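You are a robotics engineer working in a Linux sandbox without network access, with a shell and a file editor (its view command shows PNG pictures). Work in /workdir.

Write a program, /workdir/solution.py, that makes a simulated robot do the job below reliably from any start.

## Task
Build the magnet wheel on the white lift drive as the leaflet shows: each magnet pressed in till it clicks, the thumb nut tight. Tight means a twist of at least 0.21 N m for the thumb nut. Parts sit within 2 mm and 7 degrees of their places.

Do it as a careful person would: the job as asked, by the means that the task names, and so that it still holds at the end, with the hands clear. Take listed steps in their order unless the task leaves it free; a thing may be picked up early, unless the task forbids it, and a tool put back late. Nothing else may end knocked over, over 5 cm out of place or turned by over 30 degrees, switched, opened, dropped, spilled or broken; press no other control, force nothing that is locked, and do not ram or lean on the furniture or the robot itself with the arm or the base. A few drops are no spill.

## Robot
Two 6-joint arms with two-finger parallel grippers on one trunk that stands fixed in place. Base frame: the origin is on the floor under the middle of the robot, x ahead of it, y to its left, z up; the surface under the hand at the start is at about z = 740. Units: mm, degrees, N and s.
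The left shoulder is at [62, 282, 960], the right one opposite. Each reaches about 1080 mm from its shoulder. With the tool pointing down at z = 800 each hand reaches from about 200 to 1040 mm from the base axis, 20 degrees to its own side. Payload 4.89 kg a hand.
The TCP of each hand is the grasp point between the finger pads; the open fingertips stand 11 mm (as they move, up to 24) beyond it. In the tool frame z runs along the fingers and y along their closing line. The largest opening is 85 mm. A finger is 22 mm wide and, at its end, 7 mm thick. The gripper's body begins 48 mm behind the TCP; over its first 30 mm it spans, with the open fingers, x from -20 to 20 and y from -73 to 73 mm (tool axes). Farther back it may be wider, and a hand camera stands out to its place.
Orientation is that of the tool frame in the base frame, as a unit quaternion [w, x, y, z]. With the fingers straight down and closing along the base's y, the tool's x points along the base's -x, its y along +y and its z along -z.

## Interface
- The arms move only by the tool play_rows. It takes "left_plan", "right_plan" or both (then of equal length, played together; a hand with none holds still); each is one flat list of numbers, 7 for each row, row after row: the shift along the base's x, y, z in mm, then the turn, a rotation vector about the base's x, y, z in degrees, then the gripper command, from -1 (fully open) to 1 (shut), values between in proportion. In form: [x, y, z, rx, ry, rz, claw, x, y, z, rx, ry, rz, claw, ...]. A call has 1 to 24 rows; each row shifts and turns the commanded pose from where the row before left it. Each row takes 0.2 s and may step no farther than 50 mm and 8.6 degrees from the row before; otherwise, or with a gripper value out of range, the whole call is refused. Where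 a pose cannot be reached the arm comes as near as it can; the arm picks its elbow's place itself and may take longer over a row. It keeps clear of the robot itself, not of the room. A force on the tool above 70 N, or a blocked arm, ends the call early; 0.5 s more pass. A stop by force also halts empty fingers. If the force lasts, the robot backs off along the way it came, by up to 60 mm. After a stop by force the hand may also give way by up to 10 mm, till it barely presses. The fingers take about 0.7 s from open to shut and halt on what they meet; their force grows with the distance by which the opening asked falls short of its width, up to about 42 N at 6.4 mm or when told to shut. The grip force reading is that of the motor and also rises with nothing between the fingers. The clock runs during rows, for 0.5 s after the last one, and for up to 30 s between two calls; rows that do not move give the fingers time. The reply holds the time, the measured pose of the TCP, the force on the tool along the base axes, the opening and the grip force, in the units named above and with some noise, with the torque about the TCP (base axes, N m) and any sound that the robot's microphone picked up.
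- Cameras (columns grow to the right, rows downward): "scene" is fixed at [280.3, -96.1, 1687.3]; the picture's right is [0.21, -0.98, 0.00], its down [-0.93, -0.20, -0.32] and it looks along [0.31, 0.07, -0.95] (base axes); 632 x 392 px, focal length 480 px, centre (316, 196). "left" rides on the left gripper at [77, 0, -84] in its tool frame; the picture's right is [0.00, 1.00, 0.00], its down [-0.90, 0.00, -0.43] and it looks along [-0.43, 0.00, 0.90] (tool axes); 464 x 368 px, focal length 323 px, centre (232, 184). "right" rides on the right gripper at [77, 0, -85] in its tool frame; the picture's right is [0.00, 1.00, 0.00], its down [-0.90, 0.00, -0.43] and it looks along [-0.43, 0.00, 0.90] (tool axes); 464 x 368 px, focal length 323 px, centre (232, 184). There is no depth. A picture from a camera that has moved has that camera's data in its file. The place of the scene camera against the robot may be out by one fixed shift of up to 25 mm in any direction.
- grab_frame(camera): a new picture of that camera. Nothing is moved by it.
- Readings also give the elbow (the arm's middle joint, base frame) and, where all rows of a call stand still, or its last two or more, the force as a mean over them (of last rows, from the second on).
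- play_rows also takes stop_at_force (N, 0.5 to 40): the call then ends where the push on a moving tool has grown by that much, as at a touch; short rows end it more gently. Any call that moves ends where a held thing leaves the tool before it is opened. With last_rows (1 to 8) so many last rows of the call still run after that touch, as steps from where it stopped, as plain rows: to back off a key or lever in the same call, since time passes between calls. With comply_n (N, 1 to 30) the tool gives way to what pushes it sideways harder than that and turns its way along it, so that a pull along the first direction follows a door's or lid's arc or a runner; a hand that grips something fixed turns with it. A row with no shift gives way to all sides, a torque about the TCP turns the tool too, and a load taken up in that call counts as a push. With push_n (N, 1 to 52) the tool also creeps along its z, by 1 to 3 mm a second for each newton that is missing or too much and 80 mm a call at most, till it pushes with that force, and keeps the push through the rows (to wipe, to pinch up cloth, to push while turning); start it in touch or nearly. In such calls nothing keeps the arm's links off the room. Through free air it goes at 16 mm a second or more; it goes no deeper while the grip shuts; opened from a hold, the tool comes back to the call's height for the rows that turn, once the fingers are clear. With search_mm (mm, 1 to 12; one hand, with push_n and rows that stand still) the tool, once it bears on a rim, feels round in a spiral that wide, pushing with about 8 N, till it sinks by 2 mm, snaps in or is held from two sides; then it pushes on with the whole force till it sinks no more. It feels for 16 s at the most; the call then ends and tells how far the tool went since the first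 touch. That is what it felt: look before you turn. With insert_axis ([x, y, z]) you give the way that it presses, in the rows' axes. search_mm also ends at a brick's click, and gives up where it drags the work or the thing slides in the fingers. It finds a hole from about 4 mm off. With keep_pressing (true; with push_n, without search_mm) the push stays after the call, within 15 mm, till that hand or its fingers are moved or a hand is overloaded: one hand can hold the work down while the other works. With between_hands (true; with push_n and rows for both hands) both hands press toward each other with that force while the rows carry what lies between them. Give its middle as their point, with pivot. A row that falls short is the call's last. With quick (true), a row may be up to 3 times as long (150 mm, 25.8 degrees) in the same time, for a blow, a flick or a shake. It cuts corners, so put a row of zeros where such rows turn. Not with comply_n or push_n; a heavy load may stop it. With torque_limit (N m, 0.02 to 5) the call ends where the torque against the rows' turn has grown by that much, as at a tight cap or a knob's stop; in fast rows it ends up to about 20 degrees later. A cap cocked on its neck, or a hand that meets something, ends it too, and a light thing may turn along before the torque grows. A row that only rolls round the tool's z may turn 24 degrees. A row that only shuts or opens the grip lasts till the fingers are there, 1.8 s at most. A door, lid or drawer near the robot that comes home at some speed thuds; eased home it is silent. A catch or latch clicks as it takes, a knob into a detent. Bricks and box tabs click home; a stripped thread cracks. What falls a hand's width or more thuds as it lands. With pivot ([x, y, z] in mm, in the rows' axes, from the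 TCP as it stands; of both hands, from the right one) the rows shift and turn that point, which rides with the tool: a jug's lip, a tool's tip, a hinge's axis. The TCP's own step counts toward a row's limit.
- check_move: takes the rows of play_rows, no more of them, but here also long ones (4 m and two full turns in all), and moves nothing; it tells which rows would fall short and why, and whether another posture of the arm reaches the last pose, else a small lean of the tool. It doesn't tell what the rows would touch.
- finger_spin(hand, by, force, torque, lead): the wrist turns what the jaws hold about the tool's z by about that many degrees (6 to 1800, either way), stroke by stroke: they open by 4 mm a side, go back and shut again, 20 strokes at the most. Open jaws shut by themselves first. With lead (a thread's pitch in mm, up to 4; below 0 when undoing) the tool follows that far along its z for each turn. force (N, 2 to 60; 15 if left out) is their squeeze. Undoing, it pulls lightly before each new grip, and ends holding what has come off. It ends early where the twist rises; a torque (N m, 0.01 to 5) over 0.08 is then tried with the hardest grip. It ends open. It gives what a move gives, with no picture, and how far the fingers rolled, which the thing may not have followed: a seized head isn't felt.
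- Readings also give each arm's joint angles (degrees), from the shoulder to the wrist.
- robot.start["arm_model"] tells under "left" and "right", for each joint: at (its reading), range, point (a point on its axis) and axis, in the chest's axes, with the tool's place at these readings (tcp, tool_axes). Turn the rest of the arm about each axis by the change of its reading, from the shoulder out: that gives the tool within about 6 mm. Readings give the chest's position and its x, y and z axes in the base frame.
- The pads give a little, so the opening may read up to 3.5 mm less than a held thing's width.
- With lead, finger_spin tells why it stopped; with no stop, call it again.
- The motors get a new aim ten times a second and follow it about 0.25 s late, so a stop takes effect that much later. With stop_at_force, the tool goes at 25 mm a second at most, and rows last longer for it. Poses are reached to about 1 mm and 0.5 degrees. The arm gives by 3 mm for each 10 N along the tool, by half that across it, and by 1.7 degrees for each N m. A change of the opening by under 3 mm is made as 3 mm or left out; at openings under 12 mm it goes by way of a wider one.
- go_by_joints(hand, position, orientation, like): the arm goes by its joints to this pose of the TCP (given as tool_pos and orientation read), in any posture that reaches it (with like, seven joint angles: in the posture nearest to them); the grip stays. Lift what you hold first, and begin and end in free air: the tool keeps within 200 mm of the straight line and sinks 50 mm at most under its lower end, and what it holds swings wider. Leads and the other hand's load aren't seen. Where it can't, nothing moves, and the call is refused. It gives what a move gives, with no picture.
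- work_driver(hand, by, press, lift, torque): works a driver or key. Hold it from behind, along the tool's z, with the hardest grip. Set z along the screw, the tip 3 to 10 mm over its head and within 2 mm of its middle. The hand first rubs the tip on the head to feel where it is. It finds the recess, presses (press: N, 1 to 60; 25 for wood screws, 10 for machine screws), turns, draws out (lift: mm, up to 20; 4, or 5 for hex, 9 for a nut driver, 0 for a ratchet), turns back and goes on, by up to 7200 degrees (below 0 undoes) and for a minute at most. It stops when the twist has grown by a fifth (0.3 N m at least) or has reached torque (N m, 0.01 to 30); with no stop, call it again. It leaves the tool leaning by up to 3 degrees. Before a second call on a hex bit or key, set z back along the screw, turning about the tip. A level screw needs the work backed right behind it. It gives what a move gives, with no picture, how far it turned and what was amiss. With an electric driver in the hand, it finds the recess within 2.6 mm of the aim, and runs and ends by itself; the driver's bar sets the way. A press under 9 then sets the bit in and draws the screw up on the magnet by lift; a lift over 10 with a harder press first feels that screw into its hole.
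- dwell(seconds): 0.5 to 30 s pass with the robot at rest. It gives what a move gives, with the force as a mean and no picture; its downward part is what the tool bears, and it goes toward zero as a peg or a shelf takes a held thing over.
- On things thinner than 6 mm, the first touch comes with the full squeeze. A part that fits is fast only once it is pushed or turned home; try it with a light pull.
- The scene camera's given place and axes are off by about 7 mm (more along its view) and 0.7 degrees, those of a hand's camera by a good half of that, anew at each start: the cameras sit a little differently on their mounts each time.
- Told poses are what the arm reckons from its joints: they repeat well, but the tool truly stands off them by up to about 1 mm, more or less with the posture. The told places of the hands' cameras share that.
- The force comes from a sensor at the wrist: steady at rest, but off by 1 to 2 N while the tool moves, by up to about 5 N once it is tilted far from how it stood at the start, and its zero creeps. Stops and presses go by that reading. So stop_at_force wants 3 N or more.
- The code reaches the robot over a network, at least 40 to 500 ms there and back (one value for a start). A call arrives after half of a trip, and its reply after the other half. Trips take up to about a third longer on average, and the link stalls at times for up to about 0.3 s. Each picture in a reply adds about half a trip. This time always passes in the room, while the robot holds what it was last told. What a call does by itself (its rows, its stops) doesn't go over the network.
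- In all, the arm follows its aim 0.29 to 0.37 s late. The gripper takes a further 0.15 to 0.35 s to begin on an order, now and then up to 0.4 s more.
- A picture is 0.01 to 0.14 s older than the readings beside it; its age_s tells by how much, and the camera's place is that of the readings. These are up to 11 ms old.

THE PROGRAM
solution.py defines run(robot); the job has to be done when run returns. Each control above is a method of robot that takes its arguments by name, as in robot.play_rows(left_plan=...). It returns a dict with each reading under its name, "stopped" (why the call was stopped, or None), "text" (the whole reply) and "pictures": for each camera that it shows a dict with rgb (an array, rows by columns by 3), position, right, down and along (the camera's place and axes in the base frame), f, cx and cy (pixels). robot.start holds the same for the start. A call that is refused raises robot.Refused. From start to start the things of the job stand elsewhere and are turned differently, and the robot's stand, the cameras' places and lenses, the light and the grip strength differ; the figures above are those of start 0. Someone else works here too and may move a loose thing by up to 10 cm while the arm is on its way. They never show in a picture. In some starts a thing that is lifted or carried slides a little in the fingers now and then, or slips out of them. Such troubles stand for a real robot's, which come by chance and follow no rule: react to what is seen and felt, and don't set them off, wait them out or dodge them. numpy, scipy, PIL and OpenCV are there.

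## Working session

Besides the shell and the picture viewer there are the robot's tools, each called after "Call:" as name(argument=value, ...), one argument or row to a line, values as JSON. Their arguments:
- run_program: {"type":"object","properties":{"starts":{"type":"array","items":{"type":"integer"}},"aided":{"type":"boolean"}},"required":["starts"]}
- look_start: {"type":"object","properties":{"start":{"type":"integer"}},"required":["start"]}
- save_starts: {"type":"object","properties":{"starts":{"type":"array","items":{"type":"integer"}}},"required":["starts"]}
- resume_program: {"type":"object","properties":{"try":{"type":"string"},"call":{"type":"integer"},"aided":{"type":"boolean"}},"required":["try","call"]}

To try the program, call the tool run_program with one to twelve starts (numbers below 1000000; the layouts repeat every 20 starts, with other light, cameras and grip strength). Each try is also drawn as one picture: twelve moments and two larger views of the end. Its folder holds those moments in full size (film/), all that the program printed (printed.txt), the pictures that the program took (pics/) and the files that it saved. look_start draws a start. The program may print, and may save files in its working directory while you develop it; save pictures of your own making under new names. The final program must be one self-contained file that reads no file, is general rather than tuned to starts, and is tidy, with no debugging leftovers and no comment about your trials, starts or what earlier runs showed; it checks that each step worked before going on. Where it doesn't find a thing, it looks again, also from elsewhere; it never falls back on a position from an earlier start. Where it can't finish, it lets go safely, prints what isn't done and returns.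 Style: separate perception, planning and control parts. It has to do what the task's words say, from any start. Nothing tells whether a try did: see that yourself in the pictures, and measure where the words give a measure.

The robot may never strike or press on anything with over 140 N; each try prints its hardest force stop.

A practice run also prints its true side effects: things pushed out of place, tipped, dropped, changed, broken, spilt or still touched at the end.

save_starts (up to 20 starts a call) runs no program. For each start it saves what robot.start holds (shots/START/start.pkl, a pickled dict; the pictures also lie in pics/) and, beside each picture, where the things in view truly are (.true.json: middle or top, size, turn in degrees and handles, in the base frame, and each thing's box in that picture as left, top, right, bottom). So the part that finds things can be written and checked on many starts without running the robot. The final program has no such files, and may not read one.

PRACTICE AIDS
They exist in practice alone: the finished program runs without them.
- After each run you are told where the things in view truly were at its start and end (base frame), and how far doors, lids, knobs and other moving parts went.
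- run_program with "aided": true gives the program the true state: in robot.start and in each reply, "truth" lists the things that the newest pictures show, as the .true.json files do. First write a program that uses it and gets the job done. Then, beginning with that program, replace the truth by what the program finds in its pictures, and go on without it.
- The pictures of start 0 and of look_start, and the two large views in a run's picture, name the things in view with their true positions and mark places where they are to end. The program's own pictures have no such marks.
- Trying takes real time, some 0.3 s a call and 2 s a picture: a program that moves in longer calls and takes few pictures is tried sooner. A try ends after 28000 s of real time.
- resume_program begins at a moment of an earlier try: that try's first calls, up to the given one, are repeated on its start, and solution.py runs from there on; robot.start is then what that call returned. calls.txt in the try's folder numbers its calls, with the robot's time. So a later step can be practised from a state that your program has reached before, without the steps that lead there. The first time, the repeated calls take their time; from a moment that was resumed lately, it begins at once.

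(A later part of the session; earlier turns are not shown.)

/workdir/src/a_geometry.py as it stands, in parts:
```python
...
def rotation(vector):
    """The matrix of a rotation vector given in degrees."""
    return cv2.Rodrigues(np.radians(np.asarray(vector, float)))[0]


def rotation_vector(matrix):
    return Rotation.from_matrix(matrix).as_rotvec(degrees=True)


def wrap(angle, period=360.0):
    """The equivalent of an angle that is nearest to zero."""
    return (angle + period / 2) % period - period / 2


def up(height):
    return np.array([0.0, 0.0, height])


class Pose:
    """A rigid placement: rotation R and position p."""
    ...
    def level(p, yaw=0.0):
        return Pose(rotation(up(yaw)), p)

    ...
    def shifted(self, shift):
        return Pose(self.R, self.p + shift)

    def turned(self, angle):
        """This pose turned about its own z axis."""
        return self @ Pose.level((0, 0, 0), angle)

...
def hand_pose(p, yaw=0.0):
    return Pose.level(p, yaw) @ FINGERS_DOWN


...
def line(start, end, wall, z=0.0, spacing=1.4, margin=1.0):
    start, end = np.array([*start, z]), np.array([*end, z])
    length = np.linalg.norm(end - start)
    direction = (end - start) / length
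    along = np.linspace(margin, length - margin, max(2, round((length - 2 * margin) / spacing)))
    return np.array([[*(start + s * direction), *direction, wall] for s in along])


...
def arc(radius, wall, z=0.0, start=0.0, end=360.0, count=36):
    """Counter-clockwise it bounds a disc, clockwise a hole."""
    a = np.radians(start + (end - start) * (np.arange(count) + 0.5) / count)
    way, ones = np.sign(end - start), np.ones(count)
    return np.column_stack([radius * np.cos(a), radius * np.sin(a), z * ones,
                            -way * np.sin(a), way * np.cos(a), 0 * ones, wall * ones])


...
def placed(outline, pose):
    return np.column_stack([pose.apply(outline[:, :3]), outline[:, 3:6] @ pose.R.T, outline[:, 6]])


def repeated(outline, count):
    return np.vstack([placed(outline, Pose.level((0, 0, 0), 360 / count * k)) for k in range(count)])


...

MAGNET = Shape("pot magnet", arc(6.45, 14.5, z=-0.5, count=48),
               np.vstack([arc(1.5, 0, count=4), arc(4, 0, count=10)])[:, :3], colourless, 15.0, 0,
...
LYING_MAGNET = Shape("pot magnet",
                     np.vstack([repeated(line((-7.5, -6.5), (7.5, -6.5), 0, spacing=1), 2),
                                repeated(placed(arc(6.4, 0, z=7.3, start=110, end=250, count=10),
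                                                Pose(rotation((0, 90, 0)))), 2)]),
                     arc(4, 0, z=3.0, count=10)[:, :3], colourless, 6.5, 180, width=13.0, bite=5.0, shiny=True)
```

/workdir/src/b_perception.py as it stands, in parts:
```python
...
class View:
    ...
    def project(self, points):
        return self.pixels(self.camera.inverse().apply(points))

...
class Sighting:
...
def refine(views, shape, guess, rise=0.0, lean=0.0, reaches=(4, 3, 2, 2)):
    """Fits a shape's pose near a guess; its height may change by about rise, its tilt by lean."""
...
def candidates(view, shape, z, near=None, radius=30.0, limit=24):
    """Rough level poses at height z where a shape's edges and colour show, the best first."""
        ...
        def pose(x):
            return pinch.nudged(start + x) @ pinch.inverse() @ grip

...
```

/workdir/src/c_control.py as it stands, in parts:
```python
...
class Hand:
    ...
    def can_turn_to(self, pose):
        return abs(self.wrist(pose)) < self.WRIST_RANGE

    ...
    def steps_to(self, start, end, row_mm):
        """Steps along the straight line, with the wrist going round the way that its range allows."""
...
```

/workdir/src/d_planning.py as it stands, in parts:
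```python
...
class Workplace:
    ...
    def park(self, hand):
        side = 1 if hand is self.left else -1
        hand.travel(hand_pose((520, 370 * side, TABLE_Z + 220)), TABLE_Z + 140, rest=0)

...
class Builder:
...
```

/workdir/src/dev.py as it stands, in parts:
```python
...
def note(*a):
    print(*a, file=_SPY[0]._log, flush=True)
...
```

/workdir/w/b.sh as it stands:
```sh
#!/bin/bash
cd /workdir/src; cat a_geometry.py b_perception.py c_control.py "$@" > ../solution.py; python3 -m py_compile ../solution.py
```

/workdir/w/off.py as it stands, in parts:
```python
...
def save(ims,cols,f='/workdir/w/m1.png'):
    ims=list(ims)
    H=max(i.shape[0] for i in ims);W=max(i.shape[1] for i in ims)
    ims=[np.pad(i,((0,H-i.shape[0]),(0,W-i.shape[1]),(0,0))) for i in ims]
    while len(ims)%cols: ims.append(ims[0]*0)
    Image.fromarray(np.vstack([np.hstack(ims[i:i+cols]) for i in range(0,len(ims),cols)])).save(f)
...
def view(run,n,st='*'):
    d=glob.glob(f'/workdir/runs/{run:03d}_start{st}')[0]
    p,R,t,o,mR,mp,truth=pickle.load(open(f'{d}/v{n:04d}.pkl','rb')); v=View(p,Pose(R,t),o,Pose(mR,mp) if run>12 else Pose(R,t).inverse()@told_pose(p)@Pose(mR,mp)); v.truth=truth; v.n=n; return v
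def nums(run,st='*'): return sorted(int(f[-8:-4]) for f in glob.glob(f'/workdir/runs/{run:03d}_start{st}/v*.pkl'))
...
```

```bash
cd /workdir; for d in runs/020_*; do echo $d; grep -E '^(ID|TRUE|joints|down)|short|cannot|stopped|left the' $d/log.txt | cut -c1-230; done
```

```text
runs/020_start13
#5 13.6 play l n19 {'stop_at_force': 4} [697.7, 71.5, 793.1] y-0.0 t0.4 F[0.7, 0.0, 1.1] M[0.0, 0.09, 0.02] w0.0 g20.1 stopped in row 14 (left hand): TOUCH
#31 88.3 play l n17 {'stop_at_force': 4} [391.4, 109.8, 766.5] y-0.0 t0.2 F[1.0, -0.6, 0.7] M[0.06, 0.13, 0.01] w14.0 g24.9 stopped in row 15 (left hand): TOUCH
ID [(True, '(418.36,109.92,751.71|0.04 t0.7)', 0.97), (True, '(368.49,109.93,751.23|179.98 t1.0)', 0.58)]
TRUE [([398.0, 110.0, 746.0], 0.0, 0)]
#48 131.6 play l n16  [395.8, 120.9, 817.8] y108.1 t64.4 F[-0.1, -2.9, -0.8] M[0.05, -0.04, 0.14] w63.2 g25.1 left hand out of reach, approached as far as the arm can: row 13 (row 13: the arm would meet the robot's body; short by 
joints [-9.4, 46.7, 0.0, 156.7, 221.2, 27.0, 109.7] [366.2, 462.9, 1250.9]
down [ 0.39 -1.61 58.97]
ID [(True, '(392.19,140.52,751.49|5.88 t1.7)', 0.97), (False, '(363.33,136.50,752.90|6.56 t10.6)', 0.4)]
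TRUE [([372.0, 139.0, 746.0], 6.0, 0)]
#66 184.8 play l n15  [392.1, 124.0, 818.0] y108.8 t63.2 F[-0.3, -3.0, -0.4] M[0.11, -0.03, 0.16] w63.2 g24.9 left hand out of reach, approached as far as the arm can: row 12 (row 12: the arm would meet the robot's body; short by 
joints [-9.6, 45.8, 0.0, 157.8, 221.1, 28.3, 109.5] [360.9, 464.2, 1257.0]
down [-3.51  1.39 58.47]
#72 205.2 play l n2  [392.6, 124.4, 858.7] y108.6 t63.1 F[-0.3, -2.5, -1.0] M[0.0, -0.06, 0.14] w75.2 g0.1 left hand out of reach, approached as far as the arm can: row 2 (row 2: the arm would meet the robot's body; short by 37.0 
ID [(True, '(399.92,123.58,751.56|-10.49 t1.8)', 0.73)]
TRUE [([380.0, 128.0, 746.0], -11.0, 180)]
#83 236.5 play l n17  [392.5, 123.3, 818.0] y107.4 t64.7 F[-0.4, -3.4, -0.8] M[0.08, -0.04, 0.18] w63.2 g25.0 left hand out of reach, approached as far as the arm can: row 14 (row 14: the arm would meet the robot's body; short by 
joints [-10.2, 45.4, 0.0, 157.4, 217.3, 26.2, 106.2] [359.1, 466.9, 1258.0]
down [-2.81  0.59 57.77]
#89 256.8 play l n2  [393.1, 123.2, 868.1] y107.4 t64.6 F[0.4, -3.0, -0.8] M[0.06, 0.0, 0.04] w75.2 g0.0 left hand out of reach, approached as far as the arm can: row 2 (row 2: the arm would meet the robot's body; short by 27.0 mm
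ID [(True, '(386.23,155.07,751.80|-13.95 t1.6)', 0.96)]
TRUE [([366.0, 160.0, 746.0], -14.0, 0)]
#100 288.7 play l n18  [393.2, 126.1, 817.7] y107.3 t64.9 F[-0.2, -3.2, -0.9] M[0.05, -0.04, 0.15] w63.2 g24.7 left hand out of reach, approached as far as the arm can: row 15 (row 15: the arm would meet the robot's body; short by
joints [-11.0, 45.3, 0.0, 157.6, 215.9, 25.8, 104.5] [358.0, 471.0, 1259.2]
down [-2.11  3.79 59.37]
#106 309.0 play l n2  [392.7, 125.9, 857.3] y107.3 t64.9 F[0.2, -3.1, -1.2] M[0.01, -0.03, 0.09] w75.2 g0.0 left hand out of reach, approached as far as the arm can: row 2 (row 2: the arm would meet the robot's body; short by 39.0
ID [(False, '(378.93,134.08,755.32|-0.32 t1.8)', 0.83), (False, '(391.51,134.07,756.90|179.99 t16.1)', 0.55), (False, '(366.12,134.00,753.94|0.61 t4.2)', 0.49)]
TRUE [([382.0, 134.0, 749.0], 0.0, 90)]
#119 344.2 play r n19 {'stop_at_force': 4} [693.5, 75.2, 794.5] y-0.0 t0.1 F[-0.3, -0.4, 1.8] M[0.04, -0.05, 0.0] w0.0 g14.8 stopped in row 12 (right hand): TOUCH
#145 410.4 play r n17 {'stop_at_force': 4} [401.0, -110.2, 772.1] y-0.2 t0.4 F[0.0, -0.1, 1.3] M[0.01, -0.02, 0.01] w12.9 g24.6 stopped in row 16 (right hand): TOUCH
ID [(True, '(400.37,-110.25,755.90|-0.00 t0.0)', 0.85)]
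TRUE [([400.0, -110.0, 747.0], 90.0, 0)]
#162 450.7 play r n14  [394.8, -124.7, 821.1] y-110.2 t62.2 F[-0.2, 1.5, -0.4] M[-0.19, 0.03, -0.21] w12.9 g24.3 right hand out of reach, approached as far as the arm can: row 11 (row 11: the arm would meet the robot's body; short
joints [-9.0, 44.7, 0.0, 157.8, 222.7, 29.8, 112.9] [357.0, -459.9, 1261.8]
down [ 1.44  3.17 58.52]
#168 471.1 play r n3  [394.8, -124.2, 862.5] y-110.2 t62.1 F[-0.3, 1.4, -0.4] M[-0.18, 0.01, -0.21] w24.8 g0.1 right hand out of reach, approached as far as the arm can: row 2 (row 2: the arm would meet the robot's body; short by 
ID [(False, '(389.84,-156.12,746.73|77.40 t0.0)', 0.55)]
TRUE [([389.0, -156.0, 747.0], -13.0, 90)]
#180 502.4 play r n14  [393.4, -129.5, 822.1] y-109.2 t62.9 F[0.1, 1.0, -0.4] M[-0.17, 0.04, -0.15] w12.9 g24.7 right hand out of reach, approached as far as the arm can: row 11 (row 11: the arm would meet the robot's body; short 
joints [-10.7, 43.6, 0.0, 158.5, 218.2, 28.4, 108.2] [349.0, -467.0, 1268.0]
down [-0.16 -1.63 58.52]
#186 522.7 play r n3  [393.3, -129.9, 841.7] y-109.2 t62.8 F[-0.6, 1.5, -0.4] M[-0.18, -0.01, -0.26] w24.8 g0.1 right hand out of reach, approached as far as the arm can: row 1 (row 1: the arm would meet the robot's body; short by
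#187 524.6 play r n24  [393.2, -129.9, 841.9] y-109.2 t62.8 F[-0.3, 1.6, -0.6] M[-0.16, 0.0, -0.23] w85.1 g0.0 right hand out of reach, approached as far as the arm can: row 1 (row 1: the arm would meet the robot's body; short by 
#190 527.5 play r n19  [393.2, -129.9, 841.8] y-109.2 t62.8 F[-0.4, 1.7, -0.6] M[-0.18, 0.0, -0.24] w85.1 g0.1 right hand out of reach, approached as far as the arm can: row 1 (row 1: the arm would meet the robot's body; short by 
#192 529.2 play r n24  [393.2, -129.9, 841.8] y-109.2 t62.8 F[-0.5, 1.5, -0.6] M[-0.16, -0.01, -0.24] w85.1 g0.0 right hand out of reach, approached as far as the arm can: row 1 (row 1: the arm would meet the robot's body; short b
ID []
TRUE [([416.0, -176.0, 747.0], 17.0, 90)]
runs/020_start7
#5 12.1 play l n19 {'stop_at_force': 4} [555.3, 12.2, 794.3] y-0.0 t0.3 F[0.0, -0.3, 0.4] M[0.05, 0.0, 0.01] w0.0 g18.0 stopped in row 12 (left hand): TOUCH
#31 81.9 play l n17 {'stop_at_force': 4} [391.1, 109.8, 767.8] y-0.0 t0.1 F[-0.1, -0.1, 0.2] M[0.01, -0.01, 0.02] w14.1 g27.8 stopped in row 15 (left hand): TOUCH
ID [(True, '(418.95,109.89,752.40|-0.05 t0.8)', 0.96), (True, '(364.45,109.87,752.87|-179.94 t0.9)', 0.5)]
TRUE [([398.0, 110.0, 746.0], 0.0, 0)]
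#48 121.6 play l n16  [395.2, 122.1, 818.8] y108.2 t64.6 F[-0.6, -2.4, -1.1] M[0.01, -0.1, 0.19] w63.1 g28.0 left hand out of reach, approached as far as the arm can: row 13 (row 13: the arm would meet the robot's body; short by 1
joints [-9.7, 46.5, 0.0, 156.9, 220.6, 26.6, 109.0] [365.0, 465.1, 1252.9]
down [-0.41 -0.71 58.87]
ID [(True, '(401.58,132.11,752.47|4.07 t1.3)', 0.99), (False, '(381.52,129.79,753.74|-175.51 t9.7)', 0.41)]
TRUE [([380.0, 131.0, 746.0], 4.0, 0)]
#66 170.8 play l n15  [393.3, 122.2, 819.4] y108.3 t63.6 F[-0.6, -2.3, -0.8] M[0.03, -0.08, 0.18] w63.1 g27.4 left hand out of reach, approached as far as the arm can: row 12 (row 12: the arm would meet the robot's body; short by 
joints [-9.4, 45.4, 0.0, 157.4, 220.2, 27.7, 109.4] [359.9, 462.9, 1259.0]
down [-2.21 -0.21 58.67]
#72 189.6 play l n2  [392.7, 122.2, 866.6] y108.4 t63.6 F[-0.8, -2.3, -1.1] M[0.0, -0.11, 0.2] w75.2 g0.0 left hand out of reach, approached as far as the arm can: row 2 (row 2: the arm would meet the robot's body; short by 31.0 m
ID [(True, '(404.22,114.57,751.97|-22.31 t0.9)', 0.76)]
TRUE [([385.0, 123.0, 746.0], -22.0, 180)]
#83 218.8 play l n19  [394.2, 122.8, 819.6] y107.0 t66.0 F[-0.8, -2.1, -1.1] M[-0.02, -0.09, 0.19] w63.1 g27.7 left hand out of reach, approached as far as the arm can: row 16 (row 16: the arm would meet the robot's body; short by
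joints [-10.6, 46.3, 0.0, 157.0, 217.4, 24.8, 105.4] [363.1, 470.1, 1254.0]
down [-1.21 -0.11 59.67]
ID []
TRUE [([355.0, 160.0, 746.0], 30.0, 0)]
#102 269.9 play r n18 {'stop_at_force': 4} [553.2, 5.6, 793.8] y-0.1 t0.1 F[0.1, -0.7, 1.8] M[0.08, 0.0, 0.0] w0.0 g18.5 stopped in row 11 (right hand): TOUCH
#128 328.9 play r n17 {'stop_at_force': 4} [400.4, -109.2, 771.7] y-0.0 t0.5 F[0.2, -0.3, 1.6] M[0.06, 0.03, 0.03] w12.8 g27.8 stopped in row 16 (right hand): TOUCH
ID [(True, '(400.61,-109.34,755.36|-0.00 t0.0)', 0.96)]
TRUE [([400.0, -109.0, 747.0], 100.0, 0)]
#146 365.6 play r n13  [394.8, -124.4, 821.7] y-109.9 t62.3 F[2.3, -1.8, 0.5] M[0.02, 0.15, 0.34] w12.8 g28.0 right hand out of reach, approached as far as the arm can: row 10 (row 10: the arm would meet the robot's body; short by
joints [-9.0, 44.6, 0.0, 157.7, 222.3, 29.6, 112.5] [355.9, -460.1, 1263.0]
down [ 1.34  3.57 60.62]
#152 384.6 play r n2  [395.0, -124.3, 862.6] y-110.0 t62.5 F[2.8, -1.6, -0.1] M[0.08, 0.13, 0.37] w24.9 g0.1 right hand out of reach, approached as far as the arm can: row 2 (row 2: the arm would meet the robot's body; short by 37
ID [(True, '(387.74,-142.54,755.87|-0.00 t0.0)', 0.43), (False, '(389.86,-143.40,746.81|69.25 t0.0)', 0.57)]
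TRUE [([389.0, -143.0, 747.0], 162.0, 90)]
#165 414.5 play r n14  [393.7, -129.2, 821.0] y-110.2 t62.0 F[2.1, -1.3, 0.3] M[-0.01, 0.13, 0.28] w12.8 g27.8 right hand out of reach, approached as far as the arm can: row 11 (row 11: the arm would meet the robot's body; short b
joints [-10.0, 44.2, 0.0, 158.5, 221.2, 29.7, 111.1] [353.1, -463.8, 1265.1]
down [-0.06 -1.13 58.82]
#171 433.1 play r n2  [393.5, -128.6, 845.4] y-110.2 t62.0 F[2.4, -1.5, 0.1] M[0.06, 0.14, 0.33] w24.9 g0.3 right hand out of reach, approached as far as the arm can: row 1 (row 1: the arm would meet the robot's body; short by 14.
#172 434.7 play r n24  [393.9, -128.7, 845.7] y-110.2 t61.9 F[2.6, -1.3, 0.0] M[0.05, 0.14, 0.34] w85.1 g0.0 right hand out of reach, approached as far as the arm can: row 1 (row 1: the arm would meet the robot's body; short by 14
#175 437.0 play r n19  [393.8, -128.7, 845.7] y-110.2 t61.9 F[2.4, -1.5, 0.2] M[0.02, 0.14, 0.32] w85.1 g0.1 right hand out of reach, approached as far as the arm can: row 1 (row 1: the arm would meet the robot's body; short by 14
#177 438.2 play r n24  [393.8, -128.6, 845.7] y-110.2 t61.9 F[2.5, -1.4, 0.2] M[0.02, 0.15, 0.33] w85.1 g0.1 right hand out of reach, approached as far as the arm can: row 1 (row 1: the arm would meet the robot's body; short by 14
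ID []
TRUE [([382.0, -154.0, 747.0], -156.0, 180)]
```

```bash
cd /workdir/src; cat > x7.py <<'E'


def _exp(robot):
    b = Builder(robot); pl, h = b.place, b.handler
    for hand, s in ((pl.left, 1), (pl.right, -1)):
        for x, y in ((400, 110), (400, 0), (400, -110), (400, 310)):
            out = []
            for way in (-150, -120, -90, -60, 60, 90, 120):
                start = hand_pose((x, y * s, 860), way * s)
                if not hand.can_turn_to(start): out.append(f'{way}:wrist'); continue
                down = Pose.level((x, y * s, 742), way * s) @ Pose(rotation((0, 72, 0))) @ hand_pose((-11, 0, 23))
                poses = [hand.aim, start, down.shifted(up(60)), down]
                rows = []
                for a, c in zip(poses, poses[1:]):
                    st = hand.steps_to(a, c, 400); n = 4 if a is poses[0] else 2
                    for k in range(n):
                        part = st[k * len(st) // n:(k + 1) * len(st) // n]
                        R = np.eye(3)
                        for q in part: R = rotation(q[3:]) @ R
                        rows += [*sum((q[:3] for q in part), np.zeros(3)), *rotation_vector(R), -1]
                r = robot.check_move(**{hand.side + '_plan': [float(v) for v in rows]})
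                note(hand.side, x, y, way, r['text'][:260].replace('\n', ' '))
        pl.park(hand)
_run = _exp
E
../w/b.sh d_planning.py dev.py x7.py
cd ../w; cat > q5.py <<'E'
exec(open('off.py').read())
ims=[]
for st in (7,13):
  ns=nums(20,st); 
  for n in ns:
    v=view(20,n,st)
    if n<130 or v.opening<80: continue
    ts=[t for t in v.truth if t['name']=='pot magnet' and t['centre'][0]<470]
    if not ts or v.tool.tilt>3: continue
    u=v.project(np.array(ts[0]['centre'])).astype(int)
    c=v.rgb[max(0,u[1]-25):u[1]+25,max(0,u[0]-25):u[0]+25]
    if c.size==0: continue
    im=cv2.resize(c,(200,200),interpolation=cv2.INTER_CUBIC); cv2.putText(im,f"{st}:{n} t{ts[0]['tilt']}",(3,14),0,0.5,(255,0,255),1); ims.append(im)
save(ims,7)
E
python3 q5.py
```

```text
(no output)
```

Call:
run_program(
  starts=[7],
  aided=true,
)

```text
start 7: the program ran to its end; ended at 14 s after 58 calls; force stops 0; side effects: none; picture: runs/021_start7/film.png
truly, at the start (base frame, mm): lift drive middle [582.0, 8.0, 772.0], turned -97.0 degrees; wheel hub middle [642.0, -165.0, 751.0], turned -66.0 degrees; wheel arm middle [543.0, 312.0, 750.0], turned -86.0 degrees; wheel arm middle [543.0, 208.0, 750.0], turned 84.0 degrees; wheel arm middle [605.0, 312.0, 750.0], turned -96.0 degrees; wheel arm middle [605.0, 208.0, 750.0], turned 95.0 degrees; wheel arm middle [667.0, 312.0, 750.0], turned -82.0 degrees; wheel arm middle [667.0, 208.0, 750.0], turned 88.0 degrees; clamp disc middle [654.0, -240.0, 749.0], turned -80.0 degrees; pot magnet middle [533.0, -204.0, 751.0], turned 100.0 degrees; pot magnet middle [541.0, -253.0, 751.0], turned 100.0 degrees; pot magnet middle [549.0, -302.0, 751.0], turned 100.0 degrees; pot magnet middle [578.0, -196.0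, 751.0], turned 100.0 degrees; pot magnet middle [586.0, -246.0, 751.0], turned 100.0 degrees; pot magnet middle [595.0, -295.0, 751.0], turned 100.0 degrees; thumb nut middle [666.0, -307.0, 751.0], turned 100.0 degrees
truly, at the end (base frame, mm): lift drive middle [582.0, 8.0, 772.0], turned -97.0 degrees; wheel hub middle [642.0, -165.0, 751.0], turned -66.0 degrees; wheel arm middle [543.0, 312.0, 750.0], turned -86.0 degrees; wheel arm middle [543.0, 208.0, 750.0], turned 84.0 degrees; wheel arm middle [605.0, 312.0, 750.0], turned -96.0 degrees; wheel arm middle [605.0, 208.0, 750.0], turned 95.0 degrees; wheel arm middle [667.0, 312.0, 750.0], turned -82.0 degrees; wheel arm middle [667.0, 208.0, 750.0], turned 88.0 degrees; clamp disc middle [654.0, -240.0, 749.0], turned -80.0 degrees; pot magnet middle [533.0, -204.0, 751.0], turned 100.0 degrees; pot magnet middle [541.0, -253.0, 751.0], turned 100.0 degrees; pot magnet middle [549.0, -302.0, 751.0], turned 100.0 degrees; pot magnet middle [578.0, -196.0, 751.0], turned 100.0 degrees; pot magnet middle [586.0, -246.0, 751.0], turned 100.0 degrees; pot magnet middle [595.0, -295.0, 751.0], turned 100.0 degrees; thumb nut middle [666.0, -307.0, 751.0], turned 100.0 degrees
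```

```bash
cd /workdir; grep -E '^(left|right) ' runs/021_*/log.txt | cut -c1-170
```

```text
left 400 110 -150 left hand would fall short: row 6, 7, 8 (row 6: the arm would meet the robot's body; short by 8.0 mm and 13.0 degrees; no clear posture reaches the last
left 400 110 -120 every row is in reach
left 400 110 -90 every row is in reach
left 400 110 -60 every row is in reach
left 400 110 60 every row is in reach
left 400 110 90 every row is in reach
left 400 110 120 left hand would fall short: row 6, 7, 8 (row 6: the arm would meet the robot's body; short by 10.0 mm and 16.0 degrees; another posture of the arm reache
left 400 0 -150 left hand would fall short: row 6, 7, 8 (row 6: the arm would meet the robot's body; short by 7.0 mm and 11.0 degrees; no clear posture reaches the last p
left 400 0 -120 every row is in reach
left 400 0 -90 every row is in reach
left 400 0 -60 every row is in reach
left 400 0 60 every row is in reach
left 400 0 90 every row is in reach
left 400 0 120 every row is in reach
left 400 -110 -150 every row is in reach
left 400 -110 -120 every row is in reach
left 400 -110 -90 every row is in reach
left 400 -110 -60 left hand would fall short: row 6, 7, 8 (row 6: the arm would meet the other arm; short by 14.0 mm and 23.0 degrees; no clear posture reaches the last p
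left 400 -110 60 every row is in reach
left 400 -110 90 every row is in reach
left 400 -110 120 every row is in reach
left 400 310 -150 left hand would fall short: row 6, 7, 8 (row 6: the arm would meet the robot's body; short by 6.0 mm and 9.0 degrees; no clear posture reaches the last 
left 400 310 -120 left hand would fall short: row 6, 7, 8 (row 6: the arm would meet the robot's body; short by 4.0 mm and 6.0 degrees; no clear posture reaches the last 
left 400 310 -90 every row is in reach
left 400 310 -60 every row is in reach
left 400 310 60 every row is in reach
left 400 310 90 every row is in reach
left 400 310 120 left hand would fall short: row 6, 7, 8 (row 6: the arm would meet the robot's body; short by 22.0 mm and 36.0 degrees; no clear posture reaches the last
right 400 110 -150 right hand would fall short: row 6, 7, 8 (row 6: the arm would meet the robot's body; short by 8.0 mm and 13.0 degrees; no clear posture reaches the la
right 400 110 -120 every row is in reach
right 400 110 -90 every row is in reach
right 400 110 -60 every row is in reach
right 400 110 60 every row is in reach
right 400 110 90 every row is in reach
right 400 110 120 right hand would fall short: row 6, 7, 8 (row 6: the arm would meet the robot's body; short by 10.0 mm and 16.0 degrees; no clear posture reaches the la
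right 400 0 -150 right hand would fall short: row 6, 7, 8 (row 6: the arm would meet the robot's body; short by 7.0 mm and 11.0 degrees; no clear posture reaches the last
right 400 0 -120 every row is in reach
right 400 0 -90 every row is in reach
right 400 0 -60 every row is in reach
right 400 0 60 every row is in reach
right 400 0 90 every row is in reach
right 400 0 120 every row is in reach
right 400 -110 -150 right hand would fall short: row 6, 7, 8 (row 6: the arm would meet the other arm; short by 10.0 mm and 16.0 degrees; another posture of the arm reach
right 400 -110 -120 every row is in reach
right 400 -110 -90 right hand would fall short: row 6, 7, 8 (row 6: the arm would meet the other arm; short by 6.0 mm and 9.0 degrees; no clear posture reaches the last p
right 400 -110 -60 right hand would fall short: row 6, 7, 8 (row 6: the arm would meet the other arm; short by 21.0 mm and 34.0 degrees; no clear posture reaches the last
right 400 -110 60 every row is in reach
right 400 -110 90 every row is in reach
right 400 -110 120 every row is in reach
right 400 310 -150 right hand would fall short: row 6, 7, 8 (row 6: the arm would meet the robot's body; short by 6.0 mm and 9.0 degrees; no clear posture reaches the las
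right 400 310 -120 right hand would fall short: row 6, 7, 8 (row 6: the arm would meet the robot's body; short by 4.0 mm and 7.0 degrees; no clear posture reaches the las
right 400 310 -90 every row is in reach
right 400 310 -60 every row is in reach
right 400 310 60 every row is in reach
right 400 310 90 every row is in reach
right 400 310 120 right hand would fall short: row 6, 7, 8 (row 6: the arm would meet the robot's body; short by 22.0 mm and 36.0 degrees; no clear posture reaches the la
```

View /workdir/w/m1.png

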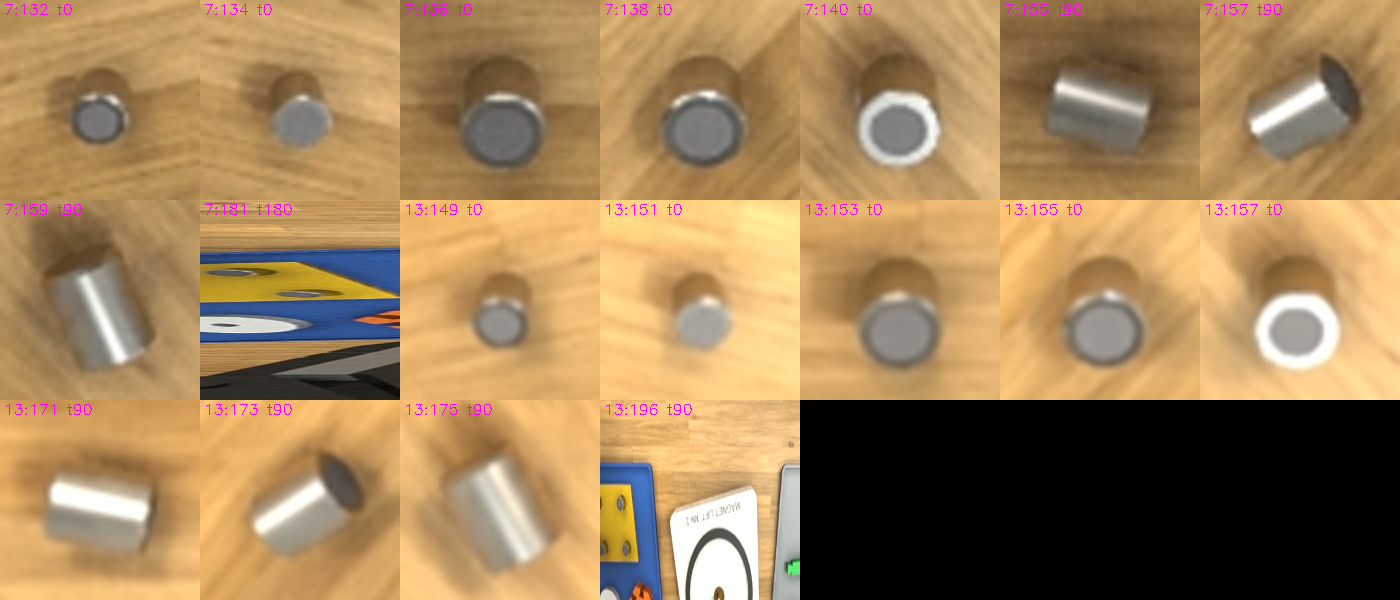

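```bash
cd /workdir/w; cat > q6.py <<'E'
exec(open('off.py').read())
sets=[([view(20,n,7) for n in (155,157,159)],(389,-143,746.5)),([view(20,n,13) for n in (171,173,175)],(389,-156,746.5)),
([view(17,n) for n in (149,151)],(429,-334,746.5)),([view(17,n) for n in (157,159)],(630,-220,750.5)),([view(17,n) for n in (153,155)],(551,6,776.5)),([view(17,n) for n in (147,149)],(440,-196,746.5)),
([view(20,n,7) for n in (136,138,140)],(400,-109,746.5)),([view(17,n) for n in (145,147)],(522,-14,776.5))]
def mk(L,r):
  return np.vstack([repeated(line((-L, -r), (L, -r), 0, spacing=1), 2), repeated(placed(arc(r-.1, 0, z=L-.2, start=110, end=250, count=10), Pose(rotation((0, 90, 0)))), 2)])
for L,r in ((7.5,6.5),(7.3,6.3)):
 for shiny in (True,False):
  sh=replace(LYING_MAGNET,shiny=shiny,outline=mk(L,r)); o=[]
  for vs,p in sets:
    p=np.array(p,float)
    g=candidates(vs[0],sh,p[2],near=p,radius=20); g+=[x.turned(90) for x in g]
    fits=sorted((refine(vs,sh,x,3,0) for x in g),key=lambda f:-f.support)
    o.append(' '.join(f'{f.support:.2f}@{wrap(f.pose.yaw,180):.0f}' for f in fits[:2]))
  print(L,r,shiny,' | '.join(o))
E
python3 q6.py
```

```text
7.5 6.5 True 0.57@71 0.32@74 | 0.56@77 0.34@88 | 0.58@87 0.46@89 | 0.83@-82 0.46@-81 | 0.60@6 0.34@84 | 0.57@30 0.39@-58 | 0.33@-4 0.28@68 | 0.61@-72 0.54@-59
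7.5 6.5 False 0.68@68 0.47@75 | 0.72@76 0.49@89 | 0.75@-90 0.64@84 | 0.67@-85 0.54@5 | 0.74@7 0.52@-83 | 0.50@85 0.50@-52 | 0.47@72 0.45@-25 | 0.75@-72 0.64@-60
7.3 6.3 True 0.62@72 0.38@73 | 0.57@75 0.33@-16 | 0.59@88 0.45@89 | 0.84@-81 0.47@5 | 0.64@5 0.35@-15 | 0.68@30 0.41@33 | 0.35@-3 0.27@68 | 0.55@-71 0.46@-66
7.3 6.3 False 0.61@71 0.49@-29 | 0.64@76 0.49@-89 | 0.65@-89 0.65@87 | 0.66@-85 0.55@55 | 0.80@6 0.50@-14 | 0.68@30 0.55@-52 | 0.46@-0 0.43@71 | 0.66@-72 0.54@-66
```

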